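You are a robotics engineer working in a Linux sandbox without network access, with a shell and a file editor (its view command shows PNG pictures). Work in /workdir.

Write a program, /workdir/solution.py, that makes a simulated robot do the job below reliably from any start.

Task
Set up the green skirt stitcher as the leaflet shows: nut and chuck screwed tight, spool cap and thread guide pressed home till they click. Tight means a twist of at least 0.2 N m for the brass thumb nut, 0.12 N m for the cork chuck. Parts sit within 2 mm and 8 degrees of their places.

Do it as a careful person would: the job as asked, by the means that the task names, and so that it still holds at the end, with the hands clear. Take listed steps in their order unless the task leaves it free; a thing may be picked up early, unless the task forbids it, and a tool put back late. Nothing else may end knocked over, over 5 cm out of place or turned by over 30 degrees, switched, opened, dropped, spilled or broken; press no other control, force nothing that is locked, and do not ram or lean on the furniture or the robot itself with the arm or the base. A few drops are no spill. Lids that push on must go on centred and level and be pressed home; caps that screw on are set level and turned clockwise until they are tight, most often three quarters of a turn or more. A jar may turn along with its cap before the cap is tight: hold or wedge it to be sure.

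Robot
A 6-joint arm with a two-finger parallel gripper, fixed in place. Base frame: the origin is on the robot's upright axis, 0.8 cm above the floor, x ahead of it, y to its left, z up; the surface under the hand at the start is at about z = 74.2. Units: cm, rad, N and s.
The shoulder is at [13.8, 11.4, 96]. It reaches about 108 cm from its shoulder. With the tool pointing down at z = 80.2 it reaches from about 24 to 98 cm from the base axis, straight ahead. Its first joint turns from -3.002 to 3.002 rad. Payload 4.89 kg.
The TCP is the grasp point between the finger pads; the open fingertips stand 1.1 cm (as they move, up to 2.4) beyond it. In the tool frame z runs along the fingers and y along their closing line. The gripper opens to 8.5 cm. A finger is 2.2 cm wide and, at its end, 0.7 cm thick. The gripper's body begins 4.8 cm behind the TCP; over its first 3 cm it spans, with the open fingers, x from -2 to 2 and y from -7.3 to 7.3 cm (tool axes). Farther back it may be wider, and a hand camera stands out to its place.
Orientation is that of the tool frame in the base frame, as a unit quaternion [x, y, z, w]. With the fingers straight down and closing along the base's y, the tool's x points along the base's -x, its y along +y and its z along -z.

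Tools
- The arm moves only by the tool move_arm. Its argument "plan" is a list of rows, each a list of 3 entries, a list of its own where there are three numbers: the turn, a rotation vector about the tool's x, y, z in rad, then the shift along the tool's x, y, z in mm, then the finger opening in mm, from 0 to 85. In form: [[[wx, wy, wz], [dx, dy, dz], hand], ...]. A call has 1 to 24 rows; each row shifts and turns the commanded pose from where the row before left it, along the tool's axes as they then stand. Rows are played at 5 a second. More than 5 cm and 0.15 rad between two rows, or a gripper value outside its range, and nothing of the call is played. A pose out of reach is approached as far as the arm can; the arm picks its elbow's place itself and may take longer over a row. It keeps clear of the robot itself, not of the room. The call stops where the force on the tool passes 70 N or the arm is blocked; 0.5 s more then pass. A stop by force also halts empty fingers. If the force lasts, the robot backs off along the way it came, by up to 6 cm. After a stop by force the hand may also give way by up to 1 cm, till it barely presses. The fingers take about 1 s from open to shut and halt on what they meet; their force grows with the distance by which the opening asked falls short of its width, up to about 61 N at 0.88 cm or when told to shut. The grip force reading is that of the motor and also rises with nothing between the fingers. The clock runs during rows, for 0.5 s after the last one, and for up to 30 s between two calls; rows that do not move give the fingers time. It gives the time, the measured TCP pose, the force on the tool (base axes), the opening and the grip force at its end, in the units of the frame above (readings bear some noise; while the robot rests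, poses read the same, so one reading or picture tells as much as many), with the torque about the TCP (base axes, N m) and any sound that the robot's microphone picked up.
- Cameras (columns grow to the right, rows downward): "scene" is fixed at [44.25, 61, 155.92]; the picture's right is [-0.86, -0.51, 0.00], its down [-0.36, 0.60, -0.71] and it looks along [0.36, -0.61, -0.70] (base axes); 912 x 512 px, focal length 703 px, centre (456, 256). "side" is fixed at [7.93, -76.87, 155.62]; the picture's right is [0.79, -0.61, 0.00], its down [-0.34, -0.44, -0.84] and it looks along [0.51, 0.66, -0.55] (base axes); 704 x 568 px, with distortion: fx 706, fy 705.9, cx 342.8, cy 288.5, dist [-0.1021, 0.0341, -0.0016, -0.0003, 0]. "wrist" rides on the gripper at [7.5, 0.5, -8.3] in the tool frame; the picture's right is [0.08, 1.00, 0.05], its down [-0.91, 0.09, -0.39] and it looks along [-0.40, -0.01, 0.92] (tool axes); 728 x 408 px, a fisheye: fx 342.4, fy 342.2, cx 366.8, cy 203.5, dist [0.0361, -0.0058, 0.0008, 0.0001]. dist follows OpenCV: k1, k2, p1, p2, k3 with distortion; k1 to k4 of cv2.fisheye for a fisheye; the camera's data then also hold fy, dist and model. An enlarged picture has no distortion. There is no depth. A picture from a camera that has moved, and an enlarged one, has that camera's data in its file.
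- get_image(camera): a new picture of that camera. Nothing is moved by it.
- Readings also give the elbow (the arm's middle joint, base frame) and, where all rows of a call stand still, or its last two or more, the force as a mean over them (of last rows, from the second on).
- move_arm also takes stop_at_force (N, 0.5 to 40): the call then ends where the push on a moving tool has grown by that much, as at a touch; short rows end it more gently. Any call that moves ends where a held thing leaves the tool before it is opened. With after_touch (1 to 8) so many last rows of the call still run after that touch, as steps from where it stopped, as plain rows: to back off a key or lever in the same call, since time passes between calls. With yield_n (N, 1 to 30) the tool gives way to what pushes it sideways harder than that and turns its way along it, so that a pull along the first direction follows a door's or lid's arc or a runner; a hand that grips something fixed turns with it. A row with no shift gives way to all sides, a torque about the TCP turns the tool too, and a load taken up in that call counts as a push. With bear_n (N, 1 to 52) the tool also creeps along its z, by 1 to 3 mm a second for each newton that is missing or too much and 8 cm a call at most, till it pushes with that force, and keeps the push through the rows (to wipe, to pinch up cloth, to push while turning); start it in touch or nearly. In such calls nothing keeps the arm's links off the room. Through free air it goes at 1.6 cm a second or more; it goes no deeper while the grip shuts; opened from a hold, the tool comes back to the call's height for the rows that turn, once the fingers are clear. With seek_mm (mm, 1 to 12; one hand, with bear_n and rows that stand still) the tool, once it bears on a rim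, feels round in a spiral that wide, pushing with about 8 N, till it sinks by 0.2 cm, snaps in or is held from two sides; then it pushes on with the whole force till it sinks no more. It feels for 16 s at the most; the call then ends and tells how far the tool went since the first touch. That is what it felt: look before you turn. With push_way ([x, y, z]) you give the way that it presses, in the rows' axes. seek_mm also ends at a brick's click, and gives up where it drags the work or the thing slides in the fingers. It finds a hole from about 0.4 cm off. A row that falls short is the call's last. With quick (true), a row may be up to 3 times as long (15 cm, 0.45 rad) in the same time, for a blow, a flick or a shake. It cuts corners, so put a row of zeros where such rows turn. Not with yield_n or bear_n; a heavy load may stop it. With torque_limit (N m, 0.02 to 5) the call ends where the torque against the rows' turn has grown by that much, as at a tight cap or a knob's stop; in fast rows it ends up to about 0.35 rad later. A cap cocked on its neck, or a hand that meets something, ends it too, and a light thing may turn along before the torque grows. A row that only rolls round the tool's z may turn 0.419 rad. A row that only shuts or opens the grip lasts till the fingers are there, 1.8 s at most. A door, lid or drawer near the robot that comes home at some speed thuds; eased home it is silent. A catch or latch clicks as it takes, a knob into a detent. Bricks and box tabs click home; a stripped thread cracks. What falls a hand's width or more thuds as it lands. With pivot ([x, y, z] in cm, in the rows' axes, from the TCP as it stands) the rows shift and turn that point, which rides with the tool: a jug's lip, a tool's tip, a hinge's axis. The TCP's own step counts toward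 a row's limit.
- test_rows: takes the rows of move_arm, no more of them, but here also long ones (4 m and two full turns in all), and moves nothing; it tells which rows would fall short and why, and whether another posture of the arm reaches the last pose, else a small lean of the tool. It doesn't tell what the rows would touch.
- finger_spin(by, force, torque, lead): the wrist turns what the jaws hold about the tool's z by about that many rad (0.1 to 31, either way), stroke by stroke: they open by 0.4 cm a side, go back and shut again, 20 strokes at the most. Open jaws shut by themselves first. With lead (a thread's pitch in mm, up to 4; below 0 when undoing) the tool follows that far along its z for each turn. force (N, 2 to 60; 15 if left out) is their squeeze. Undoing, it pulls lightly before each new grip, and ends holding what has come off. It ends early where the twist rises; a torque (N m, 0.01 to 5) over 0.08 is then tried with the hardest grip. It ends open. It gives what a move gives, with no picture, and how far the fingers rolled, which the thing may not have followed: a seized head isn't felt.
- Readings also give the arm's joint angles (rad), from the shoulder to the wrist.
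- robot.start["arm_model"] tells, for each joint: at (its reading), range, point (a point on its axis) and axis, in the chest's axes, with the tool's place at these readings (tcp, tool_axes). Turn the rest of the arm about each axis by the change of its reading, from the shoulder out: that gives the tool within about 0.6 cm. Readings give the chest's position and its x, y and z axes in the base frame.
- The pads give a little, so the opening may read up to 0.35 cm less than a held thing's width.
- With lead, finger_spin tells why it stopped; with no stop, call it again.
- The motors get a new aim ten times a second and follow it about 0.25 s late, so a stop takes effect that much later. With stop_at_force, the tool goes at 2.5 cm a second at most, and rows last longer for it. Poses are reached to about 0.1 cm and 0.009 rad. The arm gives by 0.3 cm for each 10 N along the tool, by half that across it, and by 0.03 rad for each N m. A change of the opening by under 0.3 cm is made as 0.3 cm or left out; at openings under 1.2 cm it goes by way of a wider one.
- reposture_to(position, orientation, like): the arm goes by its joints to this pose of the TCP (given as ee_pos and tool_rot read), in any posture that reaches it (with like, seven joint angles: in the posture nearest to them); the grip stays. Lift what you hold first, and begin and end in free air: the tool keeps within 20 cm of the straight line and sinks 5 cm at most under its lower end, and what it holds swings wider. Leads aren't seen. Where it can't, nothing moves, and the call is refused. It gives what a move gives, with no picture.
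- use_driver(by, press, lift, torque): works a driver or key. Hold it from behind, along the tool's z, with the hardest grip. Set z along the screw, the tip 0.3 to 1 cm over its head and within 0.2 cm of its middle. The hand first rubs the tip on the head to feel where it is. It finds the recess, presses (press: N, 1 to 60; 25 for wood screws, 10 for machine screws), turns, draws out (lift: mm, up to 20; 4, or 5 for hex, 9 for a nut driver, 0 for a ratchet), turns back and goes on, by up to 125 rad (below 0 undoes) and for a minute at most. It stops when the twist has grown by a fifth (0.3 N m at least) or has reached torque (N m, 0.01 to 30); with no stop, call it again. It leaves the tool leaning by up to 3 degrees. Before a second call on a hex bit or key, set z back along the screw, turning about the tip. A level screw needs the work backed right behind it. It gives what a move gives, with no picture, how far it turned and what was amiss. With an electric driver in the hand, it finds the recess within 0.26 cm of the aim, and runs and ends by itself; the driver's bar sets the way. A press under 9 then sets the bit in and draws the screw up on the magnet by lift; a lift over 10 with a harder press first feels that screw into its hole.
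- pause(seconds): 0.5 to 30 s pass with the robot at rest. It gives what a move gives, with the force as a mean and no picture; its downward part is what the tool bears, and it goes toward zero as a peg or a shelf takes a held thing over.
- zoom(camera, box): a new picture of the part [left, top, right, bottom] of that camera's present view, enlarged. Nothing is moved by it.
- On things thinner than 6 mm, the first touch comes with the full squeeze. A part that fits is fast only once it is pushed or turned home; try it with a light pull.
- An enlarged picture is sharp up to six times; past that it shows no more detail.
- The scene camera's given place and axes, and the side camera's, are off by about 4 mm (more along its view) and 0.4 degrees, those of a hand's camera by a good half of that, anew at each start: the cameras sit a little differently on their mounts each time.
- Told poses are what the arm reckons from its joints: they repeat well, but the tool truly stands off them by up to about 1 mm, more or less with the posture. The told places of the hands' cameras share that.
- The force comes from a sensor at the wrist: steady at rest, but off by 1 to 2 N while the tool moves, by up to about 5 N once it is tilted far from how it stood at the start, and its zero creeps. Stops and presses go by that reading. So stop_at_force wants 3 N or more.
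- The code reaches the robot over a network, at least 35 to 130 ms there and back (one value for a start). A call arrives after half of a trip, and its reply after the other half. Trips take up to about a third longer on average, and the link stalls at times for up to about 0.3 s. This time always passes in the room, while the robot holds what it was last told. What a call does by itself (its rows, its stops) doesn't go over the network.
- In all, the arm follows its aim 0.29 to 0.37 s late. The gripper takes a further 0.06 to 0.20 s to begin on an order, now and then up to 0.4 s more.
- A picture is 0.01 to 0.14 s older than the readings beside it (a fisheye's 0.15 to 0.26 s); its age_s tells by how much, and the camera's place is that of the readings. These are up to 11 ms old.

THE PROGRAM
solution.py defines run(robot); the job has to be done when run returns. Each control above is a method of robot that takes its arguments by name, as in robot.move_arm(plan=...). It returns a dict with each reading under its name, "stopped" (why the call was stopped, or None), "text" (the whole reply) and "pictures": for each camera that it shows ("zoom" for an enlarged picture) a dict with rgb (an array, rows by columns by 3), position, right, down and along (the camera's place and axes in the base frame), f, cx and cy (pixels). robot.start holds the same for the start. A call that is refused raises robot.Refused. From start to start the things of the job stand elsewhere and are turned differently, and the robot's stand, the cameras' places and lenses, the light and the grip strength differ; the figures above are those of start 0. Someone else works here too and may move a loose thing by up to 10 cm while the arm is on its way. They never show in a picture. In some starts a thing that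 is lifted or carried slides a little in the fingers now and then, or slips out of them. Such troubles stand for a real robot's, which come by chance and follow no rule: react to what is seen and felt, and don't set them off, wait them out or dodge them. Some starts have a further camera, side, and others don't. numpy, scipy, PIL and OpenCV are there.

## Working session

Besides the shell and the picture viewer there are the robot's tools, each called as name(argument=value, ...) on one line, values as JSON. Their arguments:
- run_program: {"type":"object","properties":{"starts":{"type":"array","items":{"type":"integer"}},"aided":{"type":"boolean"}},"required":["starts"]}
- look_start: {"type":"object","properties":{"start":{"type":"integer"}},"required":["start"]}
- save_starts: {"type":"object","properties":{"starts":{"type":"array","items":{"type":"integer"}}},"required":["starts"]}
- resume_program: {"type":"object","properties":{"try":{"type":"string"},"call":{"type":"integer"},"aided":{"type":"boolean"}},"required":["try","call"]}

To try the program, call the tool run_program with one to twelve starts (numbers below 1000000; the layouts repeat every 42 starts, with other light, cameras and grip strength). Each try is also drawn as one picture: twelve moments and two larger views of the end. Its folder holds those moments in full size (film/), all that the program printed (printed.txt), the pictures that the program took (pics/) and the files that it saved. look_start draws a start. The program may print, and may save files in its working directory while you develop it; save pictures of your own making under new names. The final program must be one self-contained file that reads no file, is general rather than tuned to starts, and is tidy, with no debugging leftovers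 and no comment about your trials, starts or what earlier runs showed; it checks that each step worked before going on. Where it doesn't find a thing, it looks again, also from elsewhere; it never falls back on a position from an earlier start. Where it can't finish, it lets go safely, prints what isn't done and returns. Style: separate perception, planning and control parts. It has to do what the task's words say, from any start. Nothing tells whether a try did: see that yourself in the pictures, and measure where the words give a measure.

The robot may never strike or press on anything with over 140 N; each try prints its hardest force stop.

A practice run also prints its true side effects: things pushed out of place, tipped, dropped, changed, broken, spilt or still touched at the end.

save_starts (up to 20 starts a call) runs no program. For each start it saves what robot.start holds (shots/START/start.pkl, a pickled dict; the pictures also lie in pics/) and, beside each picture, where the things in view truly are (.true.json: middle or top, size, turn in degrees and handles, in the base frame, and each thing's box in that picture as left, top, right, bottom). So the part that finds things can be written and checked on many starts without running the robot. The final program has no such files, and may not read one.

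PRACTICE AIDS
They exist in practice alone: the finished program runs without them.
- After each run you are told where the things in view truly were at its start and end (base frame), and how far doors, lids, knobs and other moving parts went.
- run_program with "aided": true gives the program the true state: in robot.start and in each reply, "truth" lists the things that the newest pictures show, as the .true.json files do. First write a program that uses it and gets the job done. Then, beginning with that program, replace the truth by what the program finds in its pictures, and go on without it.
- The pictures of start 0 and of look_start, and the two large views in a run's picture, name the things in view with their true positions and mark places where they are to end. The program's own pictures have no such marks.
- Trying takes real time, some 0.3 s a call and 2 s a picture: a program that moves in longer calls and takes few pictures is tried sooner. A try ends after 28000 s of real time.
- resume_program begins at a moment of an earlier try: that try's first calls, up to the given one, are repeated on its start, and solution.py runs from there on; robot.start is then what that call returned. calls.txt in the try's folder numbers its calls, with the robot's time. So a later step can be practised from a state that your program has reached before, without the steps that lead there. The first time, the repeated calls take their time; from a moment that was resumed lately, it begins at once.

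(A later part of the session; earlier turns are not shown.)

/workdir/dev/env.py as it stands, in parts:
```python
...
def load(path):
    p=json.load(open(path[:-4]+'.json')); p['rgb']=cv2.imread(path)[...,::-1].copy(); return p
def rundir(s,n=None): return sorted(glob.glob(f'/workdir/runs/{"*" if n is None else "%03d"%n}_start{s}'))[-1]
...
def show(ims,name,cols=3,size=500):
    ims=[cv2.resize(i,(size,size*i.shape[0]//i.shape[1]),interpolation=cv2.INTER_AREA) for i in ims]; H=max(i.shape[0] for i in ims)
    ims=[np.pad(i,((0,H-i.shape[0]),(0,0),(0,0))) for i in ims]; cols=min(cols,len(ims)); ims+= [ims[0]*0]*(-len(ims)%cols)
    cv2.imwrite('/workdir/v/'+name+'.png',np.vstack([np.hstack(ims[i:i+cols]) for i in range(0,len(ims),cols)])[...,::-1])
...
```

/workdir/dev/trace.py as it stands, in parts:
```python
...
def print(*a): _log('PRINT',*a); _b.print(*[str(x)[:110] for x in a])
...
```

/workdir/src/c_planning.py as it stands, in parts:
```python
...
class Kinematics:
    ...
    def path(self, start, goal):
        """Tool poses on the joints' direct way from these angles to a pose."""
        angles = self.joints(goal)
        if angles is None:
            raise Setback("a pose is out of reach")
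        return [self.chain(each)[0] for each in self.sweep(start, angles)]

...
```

run_program(starts=[32,33,34,35,36,37,38,39,40,41])

```text
start 32: the program ran to its end; ended at 1121 s after 561 calls; force stops 0; side effects: none; picture: runs/037_start32/film.png
truly, at the start (base frame, cm): spool seat middle [75.0, 35.6, 76.1], turned -2.0 degrees; thread spool middle [79.2, 25.2, 78.4], turned 168.0 degrees; brass pillar middle [69.1, 5.8, 77.1], turned -20.0 degrees; tension disc middle [70.2, -16.6, 77.6], turned 69.0 degrees; tension disc middle [69.2, -23.0, 77.6], turned 69.0 degrees; tension buffer middle [89.5, -14.7, 76.2], turned -115.0 degrees; bronze ring middle [60.8, 18.3, 76.0], turned -88.0 degrees; hand wheel middle [91.3, 28.9, 77.1], turned -132.0 degrees; spool cap middle [84.4, 38.0, 76.4], turned 37.0 degrees; brass thumb nut middle [64.5, -5.9, 76.4], turned 40.0 degrees; thread guide middle [77.0, -12.5, 76.7], turned 8.0 degrees; cork chuck middle [92.1, 5.3, 77.0], turned -55.0 degrees; pink plume middle [41.6, -52.7, 82.8], turned -94.0 degrees; pink plume middle [47.9, -53.1, 82.8], turned -94.0 degrees; rubber foot middle [41.2, -33.4, 77.0], turned 66.0 degrees; green plume middle [54.2, -53.6, 82.8], turned -94.0 degrees
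truly, at the end (base frame, cm): spool seat middle [82.6, 16.6, 77.7], turned -14.0 degrees; thread spool middle [82.6, 16.6, 81.0], turned 170.0 degrees; brass pillar middle [81.3, 9.8, 78.8], turned -8.0 degrees; tension disc middle [81.3, 9.9, 80.5], turned 93.0 degrees; tension disc middle [81.3, 9.9, 80.9], turned 104.0 degrees; tension buffer middle [81.2, 9.9, 81.7], turned -165.0 degrees; bronze ring middle [78.6, -3.3, 77.6], turned -104.0 degrees; hand wheel middle [78.6, -3.3, 79.6], turned -160.0 degrees; spool cap middle [82.6, 16.6, 84.6], turned 29.0 degrees; brass thumb nut middle [81.2, 9.9, 83.0], turned -7.0 degrees; thread guide middle [81.7, 3.8, 80.4], turned 89.0 degrees; cork chuck middle [78.6, -3.2, 82.5], turned 84.0 degrees; leaflet middle [108.7, -0.2, 88.0], turned -99.0 degrees; parts board middle [77.2, -20.9, 76.9], turned -99.0 degrees; yellow disc middle [58.2, -25.9, 77.7], turned 32.0 degrees
The stitcher is set up.

start 33: the program ran to its end; ended at 1150 s after 540 calls; force stops 0; side effects: none; picture: runs/037_start33/film.png
truly, at the start (base frame, cm): spool seat middle [91.5, 39.9, 76.3], turned -49.0 degrees; thread spool middle [57.9, 19.9, 78.6], turned 8.0 degrees; brass pillar middle [88.5, 19.3, 77.3], turned -94.0 degrees; tension disc middle [68.3, 1.8, 77.9], turned -101.0 degrees; tension disc middle [67.5, -4.7, 77.9], turned -108.0 degrees; tension buffer middle [82.7, -13.7, 76.4], turned -179.0 degrees; bronze ring middle [80.1, 53.9, 76.2], turned -147.0 degrees; hand wheel middle [94.9, 54.6, 77.3], turned 68.0 degrees; spool cap middle [84.6, 38.9, 76.6], turned -22.0 degrees; brass thumb nut middle [66.4, 18.1, 76.6], turned -166.0 degrees; thread guide middle [59.9, -3.4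, 76.6], turned 169.0 degrees; cork chuck middle [91.4, 32.6, 77.2], turned -52.0 degrees
truly, at the end (base frame, cm): spool seat middle [75.0, 34.6, 78.0], turned -17.0 degrees; thread spool middle [75.0, 34.6, 81.3], turned 23.0 degrees; brass pillar middle [74.9, 27.7, 79.0], turned -83.0 degrees; tension disc middle [74.9, 27.7, 80.7], turned -87.0 degrees; tension disc middle [74.8, 27.7, 81.1], turned -86.0 degrees; tension buffer middle [74.9, 27.7, 81.9], turned -151.0 degrees; bronze ring middle [74.6, 14.2, 77.9], turned 169.0 degrees; hand wheel middle [74.7, 14.2, 79.8], turned 30.0 degrees; spool cap middle [75.0, 34.6, 84.9], turned -31.0 degrees; brass thumb nut middle [74.8, 27.7, 83.3], turned 161.0 degrees; thread guide middle [76.5, 21.8, 80.6], turned 166.0 degrees; cork chuck middle [74.6, 14.3, 82.7], turned 147.0 degrees; parts board middle [75.5, -2.4, 77.1], turned -97.0 degrees; leaflet middle [107.2, 20.8, 89.9], turned -92.0 degrees; red disc middle [72.2, -14.5, 77.8], turned 88.0 degrees
The stitcher is set up.

start 34: the program ran to its end; ended at 1168 s after 563 calls; force stops 0; side effects: none; picture: runs/037_start34/film.png
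truly, at the start (base frame, cm): spool seat middle [85.4, 38.9, 75.6], turned 176.0 degrees; thread spool middle [52.3, 25.8, 77.9], turned -32.0 degrees; brass pillar middle [73.8, 10.2, 76.7], turned -61.0 degrees; tension disc middle [59.9, 3.6, 77.2], turned 64.0 degrees; tension disc middle [58.8, -3.0, 77.2], turned -84.0 degrees; tension buffer middle [61.5, 33.4, 75.7], turned -109.0 degrees; bronze ring middle [58.0, 52.2, 75.5], turned 104.0 degrees; hand wheel middle [84.4, 53.7, 76.7], turned -71.0 degrees; spool cap middle [59.2, 62.5, 75.9], turned -166.0 degrees; brass thumb nut middle [56.9, 22.5, 75.9], turned -176.0 degrees; thread guide middle [53.8, 9.0, 75.9], turned 159.0 degrees; cork chuck middle [80.9, 44.9, 76.5], turned -140.0 degrees
truly, at the end (base frame, cm): spool seat middle [70.3, 36.4, 77.3], turned 174.0 degrees; thread spool middle [70.2, 36.4, 80.6], turned -31.0 degrees; brass pillar middle [69.3, 29.5, 78.3], turned -30.0 degrees; tension disc middle [69.3, 29.4, 80.1], turned 94.0 degrees; tension disc middle [69.4, 29.4, 80.5], turned -55.0 degrees; tension buffer middle [69.4, 29.4, 81.3], turned -98.0 degrees; bronze ring middle [67.6, 15.8, 77.2], turned 77.0 degrees; hand wheel middle [67.7, 15.9, 79.1], turned -112.0 degrees; spool cap middle [70.2, 36.4, 84.3], turned 179.0 degrees; brass thumb nut middle [69.3, 29.4, 82.7], turned -122.0 degrees; thread guide middle [70.3, 23.2, 80.0], turned -151.0 degrees; cork chuck middle [67.6, 15.9, 82.2], turned 57.0 degrees; leaflet middle [100.2, 24.1, 88.1], turned -98.0 degrees; parts board middle [67.0, -1.0, 76.4], turned -100.0 degrees
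The stitcher is set up.

start 35: the program ran to its end; ended at 1086 s after 539 calls; force stops 0; side effects: none; picture: runs/037_start35/film.png
truly, at the start (base frame, cm): spool seat middle [45.2, 31.1, 75.9], turned -39.0 degrees; thread spool middle [76.8, 18.8, 78.3], turned 37.0 degrees; brass pillar middle [49.6, 15.6, 77.0], turned 35.0 degrees; tension disc middle [55.3, -0.5, 77.5], turned 94.0 degrees; tension disc middle [54.7, -7.3, 77.5], turned -97.0 degrees; tension buffer middle [59.0, 0.9, 76.9], turned -119.0 degrees; bronze ring middle [54.3, 20.4, 75.8], turned -68.0 degrees; hand wheel middle [91.4, 45.6, 77.0], turned 30.0 degrees; spool cap middle [52.6, 40.8, 76.2], turned -99.0 degrees; brass thumb nut middle [66.9, -1.7, 77.1], turned -21.0 degrees; thread guide middle [57.1, -11.7, 76.8], turned -173.0 degrees; cork chuck middle [80.0, 9.2, 76.9], turned 143.0 degrees; parts board middle [63.0, -4.6, 76.7], turned -95.0 degrees; yellow disc middle [47.5, -16.0, 77.2], turned 51.0 degrees; steel washer middle [52.7, -20.2, 77.2], turned 51.0 degrees; peg board middle [53.2, -20.5, 76.5], turned -129.0 degrees
truly, at the end (base frame, cm): spool seat middle [69.3, 31.1, 77.6], turned -45.0 degrees; thread spool middle [69.3, 31.1, 81.1], turned 44.0 degrees; brass pillar middle [68.3, 24.0, 78.7], turned 43.0 degrees; tension disc middle [68.3, 24.0, 80.5], turned 121.0 degrees; tension disc middle [68.2, 24.0, 80.9], turned -68.0 degrees; tension buffer middle [68.2, 24.0, 81.8], turned 151.0 degrees; bronze ring middle [66.3, 10.2, 77.5], turned -81.0 degrees; hand wheel middle [66.3, 10.1, 79.6], turned 6.0 degrees; spool cap middle [69.3, 31.1, 84.9], turned -115.0 degrees; brass thumb nut middle [68.3, 24.0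, 83.2], turned 19.0 degrees; thread guide middle [69.2, 17.7, 80.4], turned -169.0 degrees; cork chuck middle [66.3, 10.1, 82.6], turned -84.0 degrees; parts board middle [63.0, -4.6, 76.7], turned -95.0 degrees; leaflet middle [98.2, 13.8, 88.6], turned -102.0 degrees; orange wheel middle [72.2, 56.9, 77.2], turned -143.0 degrees
The stitcher is set up.

start 36: the program ran to its end; ended at 1116 s after 575 calls; force stops 0; side effects: none; picture: runs/037_start36/film.png
truly, at the start (base frame, cm): spool seat middle [48.1, 8.4, 75.7], turned 20.0 degrees; thread spool middle [70.1, 32.4, 77.7], turned 97.0 degrees; brass pillar middle [59.5, 15.0, 76.6], turned 161.0 degrees; tension disc middle [57.1, -12.5, 77.0], turned -75.0 degrees; tension disc middle [59.1, -18.0, 77.0], turned -56.0 degrees; tension buffer middle [46.0, 0.3, 75.7], turned 39.0 degrees; bronze ring middle [48.1, 21.9, 75.6], turned 79.0 degrees; hand wheel middle [79.2, 29.7, 76.6], turned 63.0 degrees; spool cap middle [61.4, 27.5, 75.9], turned 133.0 degrees; brass thumb nut middle [78.6, 19.0, 75.9], turned 44.0 degrees; thread guide middle [77.3, -12.7, 75.9], turned 35.0 degrees; cork chuck middle [75.5, -0.4, 76.4], turned 6.0 degrees; parts board middle [64.6, -12.9, 76.3], turned -70.0 degrees
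truly, at the end (base frame, cm): spool seat middle [68.9, 20.7, 77.1], turned 34.0 degrees; thread spool middle [68.9, 20.7, 80.1], turned 81.0 degrees; brass pillar middle [68.1, 14.5, 78.1], turned 163.0 degrees; tension disc middle [68.0, 14.5, 79.6], turned -104.0 degrees; tension disc middle [68.1, 14.4, 80.0], turned -19.0 degrees; tension buffer middle [68.0, 14.5, 80.7], turned 67.0 degrees; bronze ring middle [66.4, 2.4, 77.0], turned 74.0 degrees; hand wheel middle [66.5, 2.4, 78.8], turned 36.0 degrees; spool cap middle [68.9, 20.7, 83.4], turned 135.0 degrees; brass thumb nut middle [68.1, 14.5, 82.0], turned -160.0 degrees; thread guide middle [68.9, 9.0, 79.5], turned 169.0 degrees; cork chuck middle [66.5, 2.4, 81.5], turned -28.0 degrees; parts board middle [64.6, -12.9, 76.3], turned -70.0 degrees; leaflet middle [99.9, 8.2, 88.6], turned -97.0 degrees
bronze ring: a move ended early (stopped in row 4: the held thing left the tool; the commanded pose is now the measured one)
The stitcher is set up.

start 37: the program ran to its end; ended at 1244 s after 620 calls; force stops 0; side effects: none; picture: runs/037_start37/film.png
truly, at the start (base frame, cm): spool seat middle [77.9, 65.2, 75.7], turned -85.0 degrees; thread spool middle [87.5, 51.2, 78.0], turned 83.0 degrees; brass pillar middle [53.9, 17.8, 76.7], turned 156.0 degrees; tension disc middle [67.4, 2.9, 77.2], turned -86.0 degrees; tension disc middle [67.6, -3.9, 77.2], turned -101.0 degrees; tension buffer middle [80.1, -0.1, 76.6], turned 169.0 degrees; bronze ring middle [55.4, 53.5, 75.6], turned 95.0 degrees; hand wheel middle [83.3, 38.2, 76.7], turned -122.0 degrees; spool cap middle [54.3, 32.1, 75.9], turned -26.0 degrees; brass thumb nut middle [53.7, 9.9, 75.9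], turned -109.0 degrees; thread guide middle [85.8, 13.0, 76.0], turned 166.0 degrees; cork chuck middle [69.8, 45.4, 76.6], turned 0.0 degrees
truly, at the end (base frame, cm): spool seat middle [72.2, 38.0, 77.4], turned -104.0 degrees; thread spool middle [72.2, 37.9, 80.8], turned 73.0 degrees; brass pillar middle [72.7, 30.8, 78.4], turned 157.0 degrees; tension disc middle [72.8, 30.8, 80.6], turned -63.0 degrees; tension disc middle [72.8, 30.8, 80.2], turned -39.0 degrees; tension buffer middle [72.8, 30.8, 81.5], turned 109.0 degrees; bronze ring middle [73.8, 17.0, 77.2], turned 71.0 degrees; hand wheel middle [73.8, 16.9, 79.2], turned -136.0 degrees; spool cap middle [72.2, 38.0, 84.5], turned 49.0 degrees; brass thumb nut middle [72.8, 30.8, 82.9], turned -134.0 degrees; thread guide middle [75.0, 24.9, 80.1], turned 151.0 degrees; cork chuck middle [73.8, 17.0, 82.3], turned -112.0 degrees; leaflet middle [104.6, 28.9, 87.6], turned -85.0 degrees; parts board middle [75.4, -0.3, 76.5], turned -89.0 degrees
brass pillar: it is no longer in its place
thread guide: a move ended early (stopped in row 3: the held thing left the tool; the commanded pose is now the measured one)
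spool cap: a move ended early (stopped in row 3: the held thing left the tool; the commanded pose is now the measured one)
The stitcher is set up.

start 38: the program ran to its end; ended at 1143 s after 556 calls; force stops 0; side effects: none; picture: runs/037_start38/film.png
truly, at the start (base frame, cm): spool seat middle [86.1, 38.0, 74.9], turned 115.0 degrees; thread spool middle [74.5, 45.4, 77.1], turned -157.0 degrees; brass pillar middle [60.6, 20.3, 75.9], turned 79.0 degrees; tension disc middle [62.9, 0.5, 76.4], turned 92.0 degrees; tension disc middle [64.6, -5.6, 76.4], turned 98.0 degrees; tension buffer middle [90.4, 15.5, 75.0], turned -93.0 degrees; bronze ring middle [78.1, 60.8, 74.8], turned -129.0 degrees; hand wheel middle [86.4, 47.3, 75.9], turned 64.0 degrees; spool cap middle [66.1, 45.2, 75.2], turned 3.0 degrees; brass thumb nut middle [85.5, 24.6, 75.2], turned -108.0 degrees; thread guide middle [55.3, 0.2, 75.2], turned -166.0 degrees; cork chuck middle [58.3, 42.1, 75.7], turned 176.0 degrees; yellow disc middle [57.1, -16.4, 76.3], turned 60.0 degrees; rubber foot middle [48.2, -20.7, 75.7], turned 143.0 degrees; steel washer middle [63.1, -19.9, 76.3], turned 60.0 degrees; peg board middle [63.6, -20.2, 75.6], turned -120.0 degrees
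truly, at the end (base frame, cm): spool seat middle [72.8, 34.3, 76.5], turned 116.0 degrees; thread spool middle [72.7, 34.3, 79.7], turned -166.0 degrees; brass pillar middle [72.5, 27.7, 77.5], turned 79.0 degrees; tension disc middle [72.5, 27.7, 79.1], turned 115.0 degrees; tension disc middle [72.6, 27.7, 79.5], turned 128.0 degrees; tension buffer middle [72.6, 27.7, 80.3], turned -86.0 degrees; bronze ring middle [72.1, 14.8, 76.4], turned 172.0 degrees; hand wheel middle [72.1, 14.8, 78.2], turned 40.0 degrees; spool cap middle [72.8, 34.3, 83.1], turned -6.0 degrees; brass thumb nut middle [72.5, 27.7, 81.6], turned -159.0 degrees; thread guide middle [74.0, 22.0, 79.0], turned 165.0 degrees; cork chuck middle [72.1, 14.8, 81.1], turned -51.0 degrees; parts board middle [70.8, -0.7, 75.6], turned -75.0 degrees; leaflet middle [106.1, 24.7, 87.6], turned -92.0 degrees
The stitcher is set up.

start 39: the program ran to its end; ended at 1222 s after 587 calls; force stops 0; side effects: none; picture: runs/037_start39/film.png
truly, at the start (base frame, cm): spool seat middle [66.0, 27.7, 76.5], turned -132.0 degrees; thread spool middle [90.5, 40.6, 78.9], turned 74.0 degrees; brass pillar middle [73.8, 38.1, 77.6], turned -148.0 degrees; tension disc middle [64.4, 8.7, 78.1], turned -119.0 degrees; tension disc middle [61.3, 2.8, 78.1], turned -116.0 degrees; tension buffer middle [88.8, 33.8, 76.6], turned -98.0 degrees; bronze ring middle [81.2, 61.2, 76.4], turned 163.0 degrees; hand wheel middle [93.4, 49.0, 77.6], turned 35.0 degrees; spool cap middle [92.7, 17.7, 76.8], turned -168.0 degrees; brass thumb nut middle [77.3, -5.2, 77.6], turned -21.0 degrees; thread guide middle [68.8, 17.4, 76.8], turned 86.0 degrees; cork chuck middle [88.7, 5.8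, 77.4], turned -120.0 degrees
truly, at the end (base frame, cm): spool seat middle [82.0, 37.4, 78.2], turned -130.0 degrees; thread spool middle [82.0, 37.4, 81.6], turned 71.0 degrees; brass pillar middle [81.2, 30.4, 79.2], turned -124.0 degrees; tension disc middle [81.2, 30.4, 81.4], turned -104.0 degrees; tension disc middle [81.2, 30.4, 81.0], turned -86.0 degrees; tension buffer middle [81.2, 30.3, 82.2], turned -77.0 degrees; bronze ring middle [79.8, 16.7, 78.1], turned 113.0 degrees; hand wheel middle [79.8, 16.7, 80.1], turned -2.0 degrees; spool cap middle [82.0, 37.4, 85.3], turned -160.0 degrees; brass thumb nut middle [81.2, 30.4, 83.6], turned -148.0 degrees; thread guide middle [82.3, 24.2, 80.9], turned 105.0 degrees; cork chuck middle [79.8, 16.7, 83.1], turned -71.0 degrees; leaflet middle [110.8, 18.7, 90.0], turned -98.0 degrees; parts board middle [69.8, 2.2, 77.3], turned -118.0 degrees
bronze ring: a move ended early (stopped in row 3: the held thing left the tool; the commanded pose is now the measured one)
brass thumb nut: a move ended early (stopped in row 3: the held thing left the tool; the commanded pose is now the measured one)
The stitcher is set up.

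start 40: the program ran to its end; ended at 1088 s after 541 calls; force stops 0; side effects: none; picture: runs/037_start40/film.png
truly, at the start (base frame, cm): spool seat middle [44.7, 39.1, 75.5], turned -46.0 degrees; thread spool middle [65.6, 73.2, 77.9], turned 161.0 degrees; brass pillar middle [71.2, 29.9, 76.6], turned -111.0 degrees; tension disc middle [56.0, 18.1, 77.1], turned -74.0 degrees; tension disc middle [57.4, 11.7, 77.1], turned -69.0 degrees; tension buffer middle [57.9, 5.1, 75.6], turned -107.0 degrees; bronze ring middle [33.6, 53.5, 75.4], turned -68.0 degrees; hand wheel middle [59.7, 62.4, 76.6], turned -3.0 degrees; spool cap middle [69.9, 57.4, 75.8], turned -63.0 degrees; brass thumb nut middle [48.9, 34.0, 75.8], turned 134.0 degrees; thread guide middle [77.0, 7.5, 75.9], turned -151.0 degrees; cork chuck middle [48.1, 53.4, 76.4], turned -178.0 degrees; steel washer middle [56.6, -3.7, 76.9], turned 73.0 degrees; yellow disc middle [49.9, -1.6, 76.9], turned 73.0 degrees; red disc middle [63.3, -5.8, 76.9], turned 73.0 degrees; peg board middle [57.2, -3.9, 76.2], turned -107.0 degrees
truly, at the end (base frame, cm): spool seat middle [61.3, 51.3, 77.2], turned -43.0 degrees; thread spool middle [61.3, 51.3, 80.5], turned 133.0 degrees; brass pillar middle [62.2, 44.3, 78.2], turned -91.0 degrees; tension disc middle [62.2, 44.3, 80.0], turned -47.0 degrees; tension disc middle [62.2, 44.3, 80.4], turned -41.0 degrees; tension buffer middle [62.2, 44.3, 81.2], turned -68.0 degrees; bronze ring middle [64.1, 30.8, 77.1], turned -142.0 degrees; hand wheel middle [64.0, 30.8, 79.0], turned -35.0 degrees; spool cap middle [61.3, 51.3, 84.2], turned -54.0 degrees; brass thumb nut middle [62.2, 44.3, 82.6], turned -45.0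 degrees; thread guide middle [64.7, 38.6, 79.9], turned -32.0 degrees; cork chuck middle [64.0, 30.8, 82.1], turned -143.0 degrees; parts board middle [64.3, 16.5, 76.3], turned -78.0 degrees; leaflet middle [95.3, 44.6, 89.1], turned -82.0 degrees
The stitcher is set up.

start 41: the program ran to its end; ended at 1121 s after 559 calls; force stops 0; side effects: none; picture: runs/037_start41/film.png
truly, at the start (base frame, cm): spool seat middle [47.8, 65.1, 74.8], turned 139.0 degrees; thread spool middle [55.3, 52.6, 76.9], turned -165.0 degrees; brass pillar middle [72.2, 36.7, 75.7], turned 131.0 degrees; tension disc middle [53.3, 16.1, 76.2], turned -75.0 degrees; tension disc middle [52.9, 10.2, 76.2], turned -111.0 degrees; tension buffer middle [79.6, 28.1, 74.9], turned -162.0 degrees; bronze ring middle [71.8, 42.6, 74.7], turned 69.0 degrees; hand wheel middle [53.7, 38.0, 75.7], turned 144.0 degrees; spool cap middle [43.0, 47.3, 75.0], turned 30.0 degrees; brass thumb nut middle [58.1, 10.8, 75.8], turned -60.0 degrees; thread guide middle [59.5, 17.3, 75.8], turned -29.0 degrees; cork chuck middle [65.3, 62.3, 75.6], turned -49.0 degrees; parts board middle [60.0, 12.7, 75.5], turned -94.0 degrees; red disc middle [57.7, -0.5, 76.4], turned 101.0 degrees; steel washer middle [50.1, -1.9, 76.3], turned 101.0 degrees; peg board middle [50.8, -1.8, 75.6], turned -79.0 degrees
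truly, at the end (base frame, cm): spool seat middle [64.8, 47.4, 76.3], turned 123.0 degrees; thread spool middle [64.8, 47.4, 79.3], turned -171.0 degrees; brass pillar middle [64.8, 41.1, 77.2], turned 76.0 degrees; tension disc middle [64.9, 41.1, 78.8], turned -59.0 degrees; tension disc middle [64.9, 41.2, 79.1], turned -82.0 degrees; tension buffer middle [64.9, 41.1, 79.9], turned -137.0 degrees; bronze ring middle [65.1, 28.9, 76.2], turned 91.0 degrees; hand wheel middle [65.0, 28.9, 77.9], turned 129.0 degrees; spool cap middle [64.8, 47.4, 82.6], turned 22.0 degrees; brass thumb nut middle [64.9, 41.1, 81.1], turned -100.0 degrees; thread guide middle [66.5, 35.8, 78.7], turned -15.0 degrees; cork chuck middle [65.0, 28.9, 80.6], turned 105.0 degrees; parts board middle [60.0, 12.7, 75.5], turned -94.0 degrees; leaflet middle [97.5, 37.6, 88.3], turned -89.0 degrees; red disc middle [57.7, -0.5, 76.4], turned 101.0 degrees
brass pillar: a move ended early (stopped in row 5: the held thing left the tool; the commanded pose is now the measured one)
The stitcher is set up.
```

```bash
cd /workdir && ls runs/037_start37 && cat runs/037_start37/printed.txt && head -5 runs/037_start37/calls.txt && sed -n 1,60p dev/env.py && sed -n '/^class Job/,$p' solution.py
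```

```text
calls.txt
film
film.png
pics
printed.txt
solution.py
brass pillar: it is no longer in its place
thread guide: a move ended early (stopped in row 3: the held thing left the tool; the commanded pose is now the measured one)
spool cap: a move ended early (stopped in row 3: the held thing left the tool; the commanded pose is now the measured one)
The stitcher is set up.
1 3.7 s move_arm
2 5.0 s pause
3 5.2 s zoom
4 9.1 s move_arm
5 10.4 s pause
import glob, json, pickle, sys, os
import numpy as np
np.set_printoptions(suppress=True,linewidth=200)
for f in sorted(glob.glob('/workdir/src/[a-e]_*.py')): exec(compile(open(f).read(),f,'exec'))
from lib0 import montage
def load(path):
    p=json.load(open(path[:-4]+'.json')); p['rgb']=cv2.imread(path)[...,::-1].copy(); return p
def rundir(s,n=None): return sorted(glob.glob(f'/workdir/runs/{"*" if n is None else "%03d"%n}_start{s}'))[-1]
def zooms(d): return [load(f) for f in sorted(glob.glob(d+'/pics/*_zoom.png'),key=lambda f:int(os.path.basename(f).split('_')[0]))]
def dots(im,px,col=(0,255,0),r=6):
    for p in px:
        if np.abs(p).max()<5000: cv2.circle(im,(int(p[0]*8),int(p[1]*8)),r,col,-1,cv2.LINE_AA,3)
    return im
def dataset(s,n=14):
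    d=rundir(s,n); L=pickle.load(open(d+'/log.pkl','rb')); st=Stitcher(L['values']); z=[View(p,st.mount) for p in zooms(d)]
    return L,st,z[:9],[z[9+3*i:12+3*i] for i in range(8)],[z[33+3*i:36+3*i] for i in range(len(L['order']))]
def cloudmap(st,P,k=9,top=12):
    Q=st.pose.inward(P); Q[:,2]=P[:,2]-st.table; Q=Q[np.argsort(Q[:,2])]
    im=np.full((76*k,130*k,3),255,np.uint8); c=cv2.applyColorMap((np.sqrt(np.clip(Q[:,2]/top,0,1))*255).astype(np.uint8)[:,None],cv2.COLORMAP_TURBO)[:,0,::-1]
    for q,cc in zip(Q,c): cv2.circle(im,(int((q[0]+65)*k),int((40-q[1])*k)),1,tuple(int(x) for x in cc),-1)
    return im
KN={k.name:k for k in KINDS}
class Run:
    def __init__(self,n,s):
        self.d=rundir(s,n); self.files=sorted(glob.glob(self.d+'/pics/*_zoom.png'),key=lambda f:int(os.path.basename(f).split('_')[0]))
        L=pickle.load(open(sorted(glob.glob(self.d+'/world*.pkl'))[0],'rb')); self.st=Stitcher(L['values']); self.white=L['white']; self.kin=Kinematics(L['start']); self.cam=Pose(*L['camera'])
    def view(self,i): return View(load(self.files[i]),self.st.mount)
    def tool(self,i): return self.view(i).told@self.cam.inverse()
    def scan(self,i,lenient=False): return Scan([self.view(i+k) for k in range(3)],self.st,self.white,lenient)
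    def world(self,k):
        L=pickle.load(open(self.d+'/world%02d.pkl'%k,'rb')); W=World(self.st); W.clutter=L['clutter']
        W.loose=[Part(KN[n],Shape(KN[n].outline,self.st.scale),Pose(p,R),m) for n,p,R,m in L['loose']]; W.mounted=[self.st.seated(x) for x in STEPS[:k]]
        return W
    def part(self,kind,p,axis=UP): return Part(kind,Shape(kind.outline,self.st.scale),Pose(np.array(p,float),swing(UP,unit(axis))))
def overlay(v,parts=(),r=6):
    im=v.rgb.copy()
    for p in parts: dots(im,v.project(p.pose.outward(p.shape.contour(p.pose.inward(v.camera.p))[0])),r=r)
    return im
def show(ims,name,cols=3,size=500):
    ims=[cv2.resize(i,(size,size*i.shape[0]//i.shape[1]),interpolation=cv2.INTER_AREA) for i in ims]; H=max(i.shape[0] for i in ims)
    ims=[np.pad(i,((0,H-i.shape[0]),(0,0),(0,0))) for i in ims]; cols=min(cols,len(ims)); ims+= [ims[0]*0]*(-len(ims)%cols)
    cv2.imwrite('/workdir/v/'+name+'.png',np.vstack([np.hstack(ims[i:i+cols]) for i in range(0,len(ims),cols)])[...,::-1])
def matchmap(v,p,size=700,pad=1.25):
    pts,tg=p.shape.contour(p.pose.inward(v.camera.p)); px=v.project(p.pose.outward(pts)); n=unit((v.project(p.pose.outward(pts+.01*tg))-px)[:,::-1]*[-1,1])
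    o,s=edges_near(v,px,n,4); m=(s*np.exp(-.5*o**2)).max(1); c=(px.max(0)+px.min(0))/2; h=np.ptp(px,axis=0).max()/2*pad; k=size/2/h
    im=cv2.warpAffine(v.rgb,np.array([[k,0,size/2-k*c[0]],[0,k,size/2-k*c[1]]]),(size,size),flags=cv2.INTER_CUBIC)
    for q,mm in zip(px,m): dots(im,[(q-c)*k+size/2],(0,255,0) if mm>.5 else (0,0,255) if mm>.2 else (255,0,0),12)
    return im
import re
SK={k.name.split()[-1]:k for k in KINDS}
def allruns(first=15): return [(int(d[-3-len(d.split('_')[-1])-1:][:3]),int(d.split('start')[-1])) for d in sorted(glob.glob('/workdir/runs/*_start*')) if int(os.path.basename(d)[:3])>=first and os.path.exists(d+'/world00.pkl')]
def vec(s): return np.array([float(x) for x in s.split()])
def events(n,s):
    """(what, step index, last pic, kind, p, axis, match, err) from the log"""
    pic=-1; k=-1; out=[]
    for l in open(rundir(s,n)+'/log.txt'):
        if '. pic' in l: pic=int(l.split()[-1])
        if '> take' in l: k+=1
        m=re.search(r'(locate|seen_again|seen_in_hand|found_on_post|note_part)\W+(?:-> )?\(?(?:None|<(\w+) \[(.*?)\] ax\[(.*?)\] m([\d.]+)(?: ERR\[(.*?)\])?)',l)
        if m: out.append(dict(what=m[1],k=k,pic=pic,kind=SK.get(m[2]),p=m[3] and vec(m[3]),ax=m[4] and vec(m[4]),m=m[5] and float(m[5]),err=m[6] and vec(m[6]),views=l.count('View')))
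class Job:
    """Takes the leaflet's steps in their order, checking each and trying again after a setback."""
    AREAS = ((-34, -15), (-34, 13), (-11, 13), (-11, -15), (11, -15), (11, 13), (34, 13), (34, -15))
    OUTSKIRTS = ((-60, 32), (-20, 42), (20, 42), (60, 32))
    SIDES = (0.0, 1.2, -1.2)
    TOLERANCE = 0.2
    WEDGED, PATIENCE = 13.0, 5.0

    def __init__(self, robot):
        self.arm, self.kinematics = Arm(robot), Kinematics(robot.start)
        self.world = self.stitcher = self.white = self.grip = None
        self.tried, self.drags, self.done = [], 0, []

    def run(self):
        self.stitcher, self.white = Calibration(self.arm, self.kinematics).measure()
        self.world = World(self.stitcher)
        for place in self.places(self.OUTSKIRTS):
            self.survey(place, FROM_ACROSS, ())
        for place in self.places(self.AREAS):
            self.survey(place, FROM_ABOVE, KINDS)
        for step in STEPS:
            self.take(step)

    def take(self, step):
        self.arm.clicked, self.tried, self.drags = False, [], 0
        self.insist(self.put_on_post, step, 12)
        self.world.mounted.append(self.stitcher.seated(step))
        if step.clicks:
            self.insist(self.press_home, step, 3)
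        if step.twist:
            self.insist(self.screw_tight, step, 3)
        self.done.append(step)

    def insist(self, action, step, attempts):
        """Repeats an action until it tells that it is done."""
        for _ in range(attempts):
            try:
                if action(step):
                    return
            except Setback as setback:
                print(f"{step.kind.name}: {setback}")
                self.free_hand()
        raise Stuck(f"the {step.kind.name} could not be brought home")

    # ------------------------------------------------------------------------------ moving

    @property
    def held(self):
        return self.grip.part.moved(self.arm.pose)

    def planner(self):
        return Planner(self.kinematics, self.arm.camera, self.world)

    def go(self, goal, opening=None):
        """Goes to a tool pose over whatever is in the way, and gives the fingers this opening on the way."""
        opening = self.arm.opening if opening is None else opening
        up, across, down = self.planner().route(self.arm.joints, goal, opening, self.grip)
        self.arm.follow(up)
        self.arm.opening = opening
        self.arm.follow(across, 2.0 if self.grip else 4.0)
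        self.arm.follow(down, 2.5)

    def reach_down(self, tool):
        if self.arm.lower(self.arm.pose.p[2] - tool.p[2]) > 0.3:
            raise Setback("the fingers were blocked on their way down")

    def let_go(self):
        self.arm.set_opening(self.arm.width + Grip.SLACK)
        if self.grip:
            self.world.expect(self.held)
        self.grip = None
        with suppress(Setback):
            self.arm.slide(UP * 3.0)

    def free_hand(self):
        """Puts down whatever the fingers hold and gets them clear."""
        if self.grip and self.arm.holds(self.grip.width):
            with suppress(Setback):
                self.go(self.planner().setting_down(self.grip).hover)
        if self.grip and self.arm.holds(self.grip.width):
            self.arm.lower(self.held.lowest - self.stitcher.table + 0.3)
        self.let_go()

    def withdraw(self):
        self.free_hand()
        if self.world:
            self.go(self.planner().over(self.stitcher.pose.p + UP * 22, WIDE_OPEN), WIDE_OPEN)

    # ----------------------------------------------------------------------------- looking

    def places(self, offsets):
        return [self.stitcher.pose.outward([*offset, 0.0]) for offset in offsets]

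    def scan(self, place, outlook, side):
        """Takes three pictures of a place and notes the edges there."""
        target = np.r_[place[:2], self.stitcher.table + 1.0]
        poses = self.planner().vantage(target, outlook, side)
        self.go(poses[0], WIDE_OPEN)
        views = [self.arm.look_at(target, outlook.radius)]
        for pose in poses[1:]:
            self.arm.follow([pose])
            views.append(self.arm.look_at(target, outlook.radius))
        scan = Scan(views, self.stitcher, self.white, lenient=side != self.SIDES[0])
        self.world.forget_edges(target, outlook.renews)
        self.world.note_edges(scan.points[scan.points[:, 2] > self.stitcher.table + outlook.least_height])
        return scan

    def survey(self, place, outlook, kinds):
        """Notes what stands round a place, and the parts of these kinds that lie there as usual."""
        with suppress(Setback):
            scan = self.scan(place, outlook, self.SIDES[0])
            for kind in kinds:
                for part in scan.find(kind, kind.tilts):
                    self.world.note_part(part)

    def guesses(self, kind, noted):
        """Where a part may be and from which side to look: as noted, round that place, then farther off."""
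        last = (noted or self.stitcher).pose.p
        looks = [(span(place - last) + 20 * rank, place, side)
                 for place in [last, *self.places(self.AREAS)] for rank, side in enumerate(self.SIDES)]
        if noted:
            yield noted, self.SIDES[0]
        offered = []
        for _, place, side in sorted(looks, key=first):
            with suppress(Setback):
                found = self.scan(place, FROM_ABOVE, side).find(kind, Scan.ANY_TILT)
                for guess in sorted(found, key=match_of, reverse=True):
                    if not any(side == earlier and span(guess.pose.p - spot) < 2.0 for earlier, spot in offered):
                        offered.append((side, guess.pose.p))
                        yield guess, side
            if noted and place is last and side != self.SIDES[0]:
                yield noted, side

    def locate(self, step):
        """The step's part, freshly seen from close by, and the views of it."""
        noted = self.world.best(step.kind)
        part, views = None, []
        if noted and span(noted.pose.p - self.stitcher.post_top(step.post)) < 1.5:
            part, views = self.look_at_post(step, step.stands_off + self.TOLERANCE)
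        self.world.forget(noted)
        return (part, views) if part else self.search(step.kind, noted)

    def search(self, kind, noted):
        """Takes a close look at each guess until one bears out."""
        for guess, side in self.guesses(kind, noted):
            with suppress(Setback):
                scan = self.scan(guess.pose.p, FROM_NEAR, side)
                part = scan.find_again(guess)
                if part is not None and not self.is_doubtful(part, scan.views, side):
                    return part, scan.views
        raise Stuck(f"no {kind.name} was found that could be taken")

    def is_doubtful(self, part, views, side):
        """Whether grasps in the part's place came to nothing or, with sides left to try, another kind is there."""
        grasps = sum(span(tool.p - part.pose.p) < part.shape.extent + 1.0 for tool in self.tried)
        return grasps >= 7 or (side != self.SIDES[-1] and self.world.is_another_kind(part, views))

    def look_at_post(self, step, tolerance):
        """The step's part as it shows at its post, or None, and the views; a second one settles any doubt."""
        home = self.stitcher.seated(step)
        views = [self.arm.look_at(home.pose.p, home.shape.extent + 3)]
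        part = found_on_post(self.stitcher, step, views, (0.0, 0.07))
        if not self.stitcher.has_on(part, step, tolerance):
            self.go(self.planner().vantage(home.pose.p, replace(FROM_NEAR, distance=20), 1.6)[0], WIDE_OPEN)
            views.append(self.arm.look_at(home.pose.p, home.shape.extent + 3))
            part = found_on_post(self.stitcher, step, views, (0.0, 0.07, 0.3, 0.6))
        return part, views

    def look_at_held(self):
        """Sees how the part sits in the fingers by now, and which way round."""
        arm = self.arm
        view = arm.look_at(self.held.pose.p, self.held.shape.extent + 3)
        held = seen_in_hand(self.held, arm.pose, view)
        if not held.kind.reversible:
            flipped = seen_in_hand(self.held.flipped(), arm.pose, view)
            held = flipped if flipped.match > held.match + 0.08 else held
        if held.match < 0.2:
            raise Setback("it does not show between the fingers")
        self.grip = replace(self.grip, part=held.moved(arm.pose.inverse()))

    # ---------------------------------------------------------------------------- handling

    def put_on_post(self, step):
        """Tells if the part is on its post, as far down as it goes by itself; if not, takes it there."""
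        part, views = self.locate(step)
        if self.stitcher.has_on(part, step, step.stands_off + self.TOLERANCE):
            return True
        part = self.world.expect(part)
        picking = self.planner().picking(part, step, self.tried)
        if picking.cost > self.WEDGED + self.PATIENCE * self.drags:
            self.draw_clear(part)
            return False
        self.pick(part, views, picking)
        for _ in range(4):
            placing = self.planner().placing(self.grip, step)
            if not placing.on_post:
                self.free_hand()
                return False
            if self.thread(placing, step):
                self.let_go()
                return False
        raise Setback("it did not go onto its post")

    def draw_clear(self, part):
        """Rolls or drags a part out of a tight spot with a light touch on its top."""
        self.drags += 1
        tool, opening, shift = self.planner().dragging(part)
        self.go(tool.shifted(UP * 2.0), opening)
        if self.arm.lower(2.0) < 0.5:
            self.arm.drag(shift)
        self.arm.slide(UP * 3.0)

    def pick(self, part, views, picking):
        arm, tool, grip = self.arm, picking.tool, picking.grip
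        if tool is None:
            raise Setback("the fingers can't get at it")
        self.tried.append(tool)
        self.go(tool.shifted(UP * Planner.clearing(part, tool)), picking.opening)
        seen = seen_again(part, views, arm.look_at(part.pose.p, part.shape.extent + 3))
        if seen is None:
            raise Setback("it is no longer in its place")
        tool = tool.shifted(seen.pose.p - part.pose.p)
        arm.creep((tool.p - arm.pose.p) * [1, 1, 0] - UP * 0.6)
        self.reach_down(tool)
        arm.close_on(grip.width)
        self.world.forget(part)
        self.grip = replace(grip, part=grip.part.moved(arm.pose.inverse() @ tool))

    def thread(self, placing, step):
        """Lines the held part up with its post and lowers it; tells if it went on."""
        arm, top, goal = self.arm, self.stitcher.post_top(step.post), self.grip.part.moved(placing.tool)
        self.go(placing.hover)
        self.look_at_held()
        if self.held.tilt > 0.07 or self.held.lowest < top[2] + 0.45:
            return False
        arm.clicked = False
        arm.creep(top + UP * 0.3 - self.held.foot)
        arm.lower(self.held.lowest - goal.lowest)
        engaged = top[2] - 0.25
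        if arm.holds(self.grip.width) and self.held.foot[2] > engaged:
            arm.seek()
            self.look_at_held()
        if not arm.holds(self.grip.width):
            raise Setback("it slipped from the fingers")
        return self.held.foot[2] < engaged and span(self.held.foot - top) < 0.3

    def press_home(self, step):
        """Presses on the part with closed fingertips; tells if it has clicked and sits in its place."""
        home = self.stitcher.seated(step)
        self.go(self.planner().over(home.foot + UP * (home.shape.height + 2.0), 0.0), 0.0)
        self.arm.lower(2.3)
        self.arm.press()
        self.arm.slide(UP * 3.0)
        return self.arm.clicked and self.is_home(step)

    def screw_tight(self, step):
        """Spins the part down and twists it; tells if it has taken the twist and sits in its place."""
        arm, home = self.arm, self.stitcher.seated(step)
        radius, height = np.array(step.kind.grips[0]) * self.stitcher.scale
        tool = self.planner().over(home.foot + UP * (height + 0.4 - Planner.HALF_PAD), 2 * radius)
        self.go(tool.shifted(UP * 3.0), 2 * radius + Grip.SLACK)
        self.reach_down(tool)
        for _ in range(4):
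            stopped = arm.spin(step.twist + 0.06)
            arm.follow(self.kinematics.path(arm.joints, tool))
            if stopped:
                break
        felt = arm.twist(2 * radius, step.twist + 0.3)
        self.let_go()
        return felt > step.twist + 0.1 and self.is_home(step)

    def is_home(self, step):
        part, _ = self.look_at_post(step, self.TOLERANCE)
        return self.stitcher.has_on(part, step, self.TOLERANCE)


def run(robot):
    job = Job(robot)
    try:
        job.run()
    except (Setback, Stuck) as reason:
        print(f"Stopped: {reason}.")
    with suppress(Setback):
        job.withdraw()
    left = [step.kind.name for step in STEPS if step not in job.done]
    print(f"Not done: {', '.join(left)}." if left else "The stitcher is set up.")
```

View /workdir/runs/037_start37/film.png

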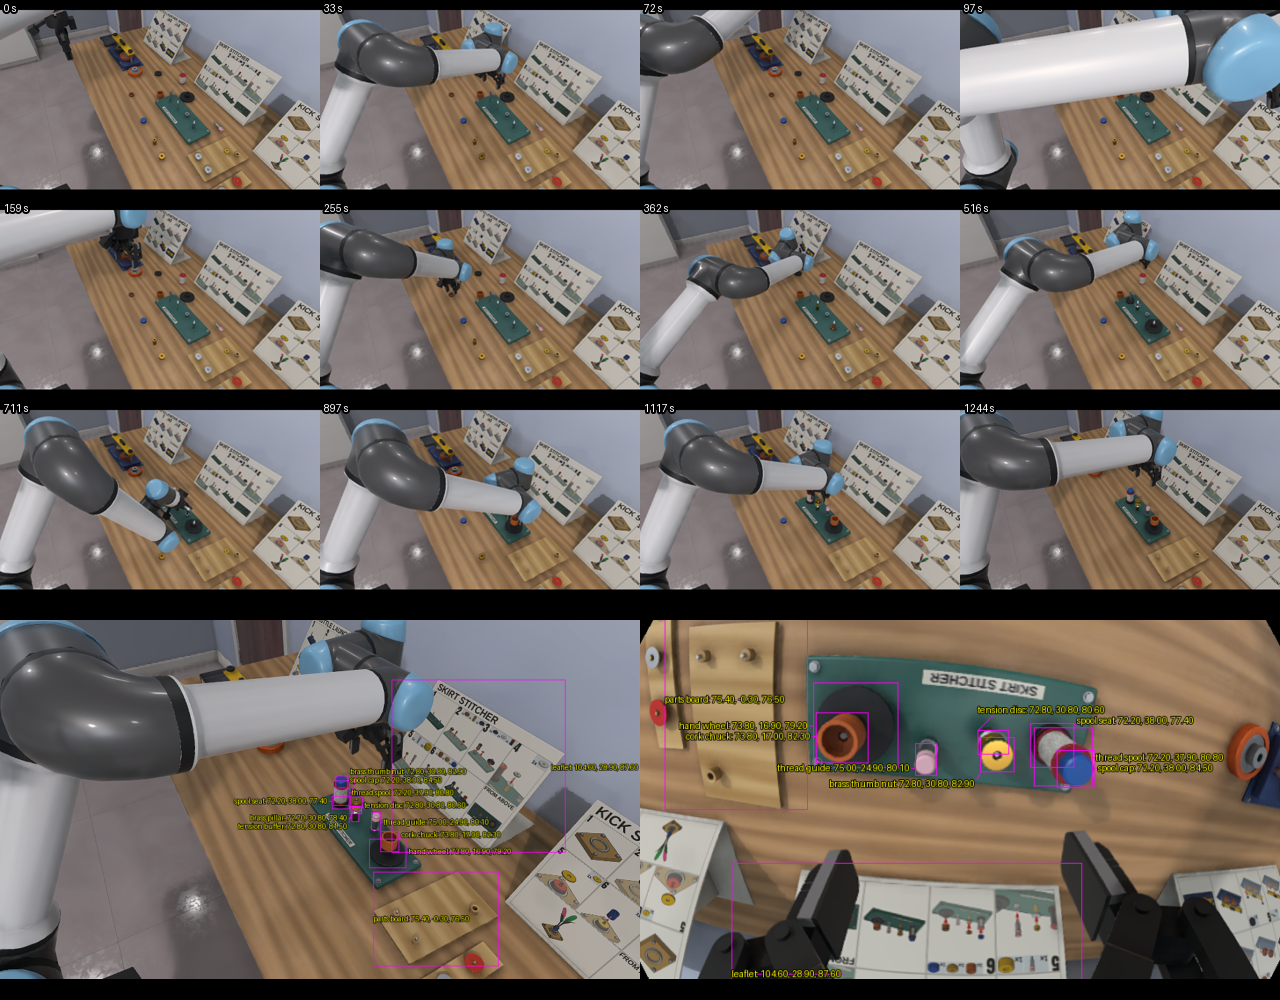

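```bash
cd /workdir/dev && export OMP_NUM_THREADS=1 && cat > /tmp/chk.py <<'EOF'
import numpy as np
# order: seat spool pillar disc disc buffer ring wheel cap nut guide chuck
E={32:[[82.6,16.6,77.7],[82.6,16.6,81.0],[81.3,9.8,78.8],[81.3,9.9,80.5],[81.3,9.9,80.9],[81.2,9.9,81.7],[78.6,-3.3,77.6],[78.6,-3.3,79.6],[82.6,16.6,84.6],[81.2,9.9,83.0],[81.7,3.8,80.4],[78.6,-3.2,82.5]],
33:[[75.0,34.6,78.0],[75.0,34.6,81.3],[74.9,27.7,79.0],[74.9,27.7,80.7],[74.8,27.7,81.1],[74.9,27.7,81.9],[74.6,14.2,77.9],[74.7,14.2,79.8],[75.0,34.6,84.9],[74.8,27.7,83.3],[76.5,21.8,80.6],[74.6,14.3,82.7]],
34:[[70.3,36.4,77.3],[70.2,36.4,80.6],[69.3,29.5,78.3],[69.3,29.4,80.1],[69.4,29.4,80.5],[69.4,29.4,81.3],[67.6,15.8,77.2],[67.7,15.9,79.1],[70.2,36.4,84.3],[69.3,29.4,82.7],[70.3,23.2,80.0],[67.6,15.9,82.2]],
35:[[69.3,31.1,77.6],[69.3,31.1,81.1],[68.3,24.0,78.7],[68.3,24.0,80.5],[68.2,24.0,80.9],[68.2,24.0,81.8],[66.3,10.2,77.5],[66.3,10.1,79.6],[69.3,31.1,84.9],[68.3,24.0,83.2],[69.2,17.7,80.4],[66.3,10.1,82.6]],
36:[[68.9,20.7,77.1],[68.9,20.7,80.1],[68.1,14.5,78.1],[68.0,14.5,79.6],[68.1,14.4,80.0],[68.0,14.5,80.7],[66.4,2.4,77.0],[66.5,2.4,78.8],[68.9,20.7,83.4],[68.1,14.5,82.0],[68.9,9.0,79.5],[66.5,2.4,81.5]],
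37:[[72.2,38.0,77.4],[72.2,37.9,80.8],[72.7,30.8,78.4],[72.8,30.8,80.2],[72.8,30.8,80.6],[72.8,30.8,81.5],[73.8,17.0,77.2],[73.8,16.9,79.2],[72.2,38.0,84.5],[72.8,30.8,82.9],[75.0,24.9,80.1],[73.8,17.0,82.3]],
38:[[72.8,34.3,76.5],[72.7,34.3,79.7],[72.5,27.7,77.5],[72.5,27.7,79.1],[72.6,27.7,79.5],[72.6,27.7,80.3],[72.1,14.8,76.4],[72.1,14.8,78.2],[72.8,34.3,83.1],[72.5,27.7,81.6],[74.0,22.0,79.0],[72.1,14.8,81.1]],
39:[[82.0,37.4,78.2],[82.0,37.4,81.6],[81.2,30.4,79.2],[81.2,30.4,81.0],[81.2,30.4,81.4],[81.2,30.3,82.2],[79.8,16.7,78.1],[79.8,16.7,80.1],[82.0,37.4,85.3],[81.2,30.4,83.6],[82.3,24.2,80.9],[79.8,16.7,83.1]],
40:[[61.3,51.3,77.2],[61.3,51.3,80.5],[62.2,44.3,78.2],[62.2,44.3,80.0],[62.2,44.3,80.4],[62.2,44.3,81.2],[64.1,30.8,77.1],[64.0,30.8,79.0],[61.3,51.3,84.2],[62.2,44.3,82.6],[64.7,38.6,79.9],[64.0,30.8,82.1]],
41:[[64.8,47.4,76.3],[64.8,47.4,79.3],[64.8,41.1,77.2],[64.9,41.1,78.8],[64.9,41.2,79.1],[64.9,41.1,79.9],[65.1,28.9,76.2],[65.0,28.9,77.9],[64.8,47.4,82.6],[64.9,41.1,81.1],[66.5,35.8,78.7],[65.0,28.9,80.6]]}
N='seat spool pillar disc disc buffer ring wheel cap nut guide chuck'.split()
P=dict(pin=(-10.8,.5),stud=(-4,.5),sock=(1.8,2.2),spin=(9.2,.5))
M=np.array([[*P[p],h] for p,h in zip('pin pin stud stud stud stud spin spin pin stud sock spin'.split(),[.5,3.75,1.5,3.2,3.6,4.4,.4,2.3,7.25,5.75,3.1,5.15])])
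for s,e in E.items():
    e=np.array(e); a=M[:,0]+1j*M[:,1]; b=e[:,0]+1j*e[:,1]; a0=a-a.mean(); b0=b-b.mean(); k=(b0*a0.conj()).sum()/(abs(a0)**2).sum()
    dz=e[:,2]-abs(k)*M[:,2]; dz-=np.median(dz); d=np.hypot(abs(b0-k*a0),dz)
    print(s,'scale %.3f'%abs(k),'worst %.2f cm (%s)'%(d.max(),N[d.argmax()]),'dz cap/nut/guide/chuck',np.round(dz[8:],2))
EOF
python /tmp/chk.py
cat > /tmp/lf.py <<'EOF'
import sys; sys.path.insert(0,'/workdir/dev')
from env import *
for s in range(32,42):
    d=rundir(s,37); print(s,len(glob.glob(d+'/pics/*_zoom.png')),sorted(os.listdir(d+'/film'))[-4:])
def z(s,i):
    f=sorted(glob.glob(rundir(s,37)+'/pics/*_zoom.png'),key=lambda f:int(os.path.basename(f).split('_')[0])); return load(f[i])['rgb']
show([z(s,i) for s in (32,33,34) for i in (12,15)],'lf',cols=2,size=700)
EOF
python /tmp/lf.py; grep -c . ../runs/037_start3*/calls.txt; grep -il "thud\|crack" ../runs/037_start*/calls.txt
```

```text
32 scale 1.013 worst 0.10 cm (nut) dz cap/nut/guide/chuck [ 0.   -0.08  0.01  0.03]
33 scale 1.019 worst 0.08 cm (wheel) dz cap/nut/guide/chuck [ 0.06 -0.01 -0.01 -0.  ]
34 scale 1.035 worst 0.10 cm (wheel) dz cap/nut/guide/chuck [ 0.02 -0.03  0.01  0.09]
35 scale 1.059 worst 0.11 cm (cap) dz cap/nut/guide/chuck [ 0.11 -0.    0.    0.03]
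36 scale 0.923 worst 0.09 cm (chuck) dz cap/nut/guide/chuck [ 0.05  0.03 -0.02  0.09]
37 scale 1.052 worst 0.09 cm (wheel) dz cap/nut/guide/chuck [ 0.03  0.01 -0.01  0.04]
38 scale 0.976 worst 0.08 cm (spool) dz cap/nut/guide/chuck [ 0.02 -0.02 -0.03  0.07]
39 scale 1.041 worst 0.09 cm (buffer) dz cap/nut/guide/chuck [ 0.08 -0.06 -0.    0.06]
40 scale 1.034 worst 0.10 cm (chuck) dz cap/nut/guide/chuck [ 0.03 -0.02  0.01  0.1 ]
41 scale 0.925 worst 0.11 cm (disc) dz cap/nut/guide/chuck [ 0.06 -0.05  0.    0.01]
32 121 ['08_542s.png', '09_803s.png', '10_960s.png', '11_1121s.png']
33 121 ['08_569s.png', '09_854s.png', '10_1009s.png', '11_1150s.png']
34 122 ['08_550s.png', '09_822s.png', '10_981s.png', '11_1168s.png']
35 121 ['08_546s.png', '09_792s.png', '10_942s.png', '11_1086s.png']
36 125 ['08_565s.png', '09_817s.png', '10_962s.png', '11_1116s.png']
37 139 ['08_711s.png', '09_897s.png', '10_1117s.png', '11_1244s.png']
38 122 ['08_532s.png', '09_797s.png', '10_1023s.png', '11_1143s.png']
39 129 ['08_579s.png', '09_718s.png', '10_1120s.png', '11_1222s.png']
40 122 ['08_551s.png', '09_821s.png', '10_948s.png', '11_1088s.png']
41 125 ['08_524s.png', '09_785s.png', '10_1008s.png', '11_1121s.png']
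../runs/037_start32/calls.txt:561
../runs/037_start33/calls.txt:540
../runs/037_start34/calls.txt:563
../runs/037_start35/calls.txt:539
../runs/037_start36/calls.txt:575
../runs/037_start37/calls.txt:620
../runs/037_start38/calls.txt:556
../runs/037_start39/calls.txt:587
```

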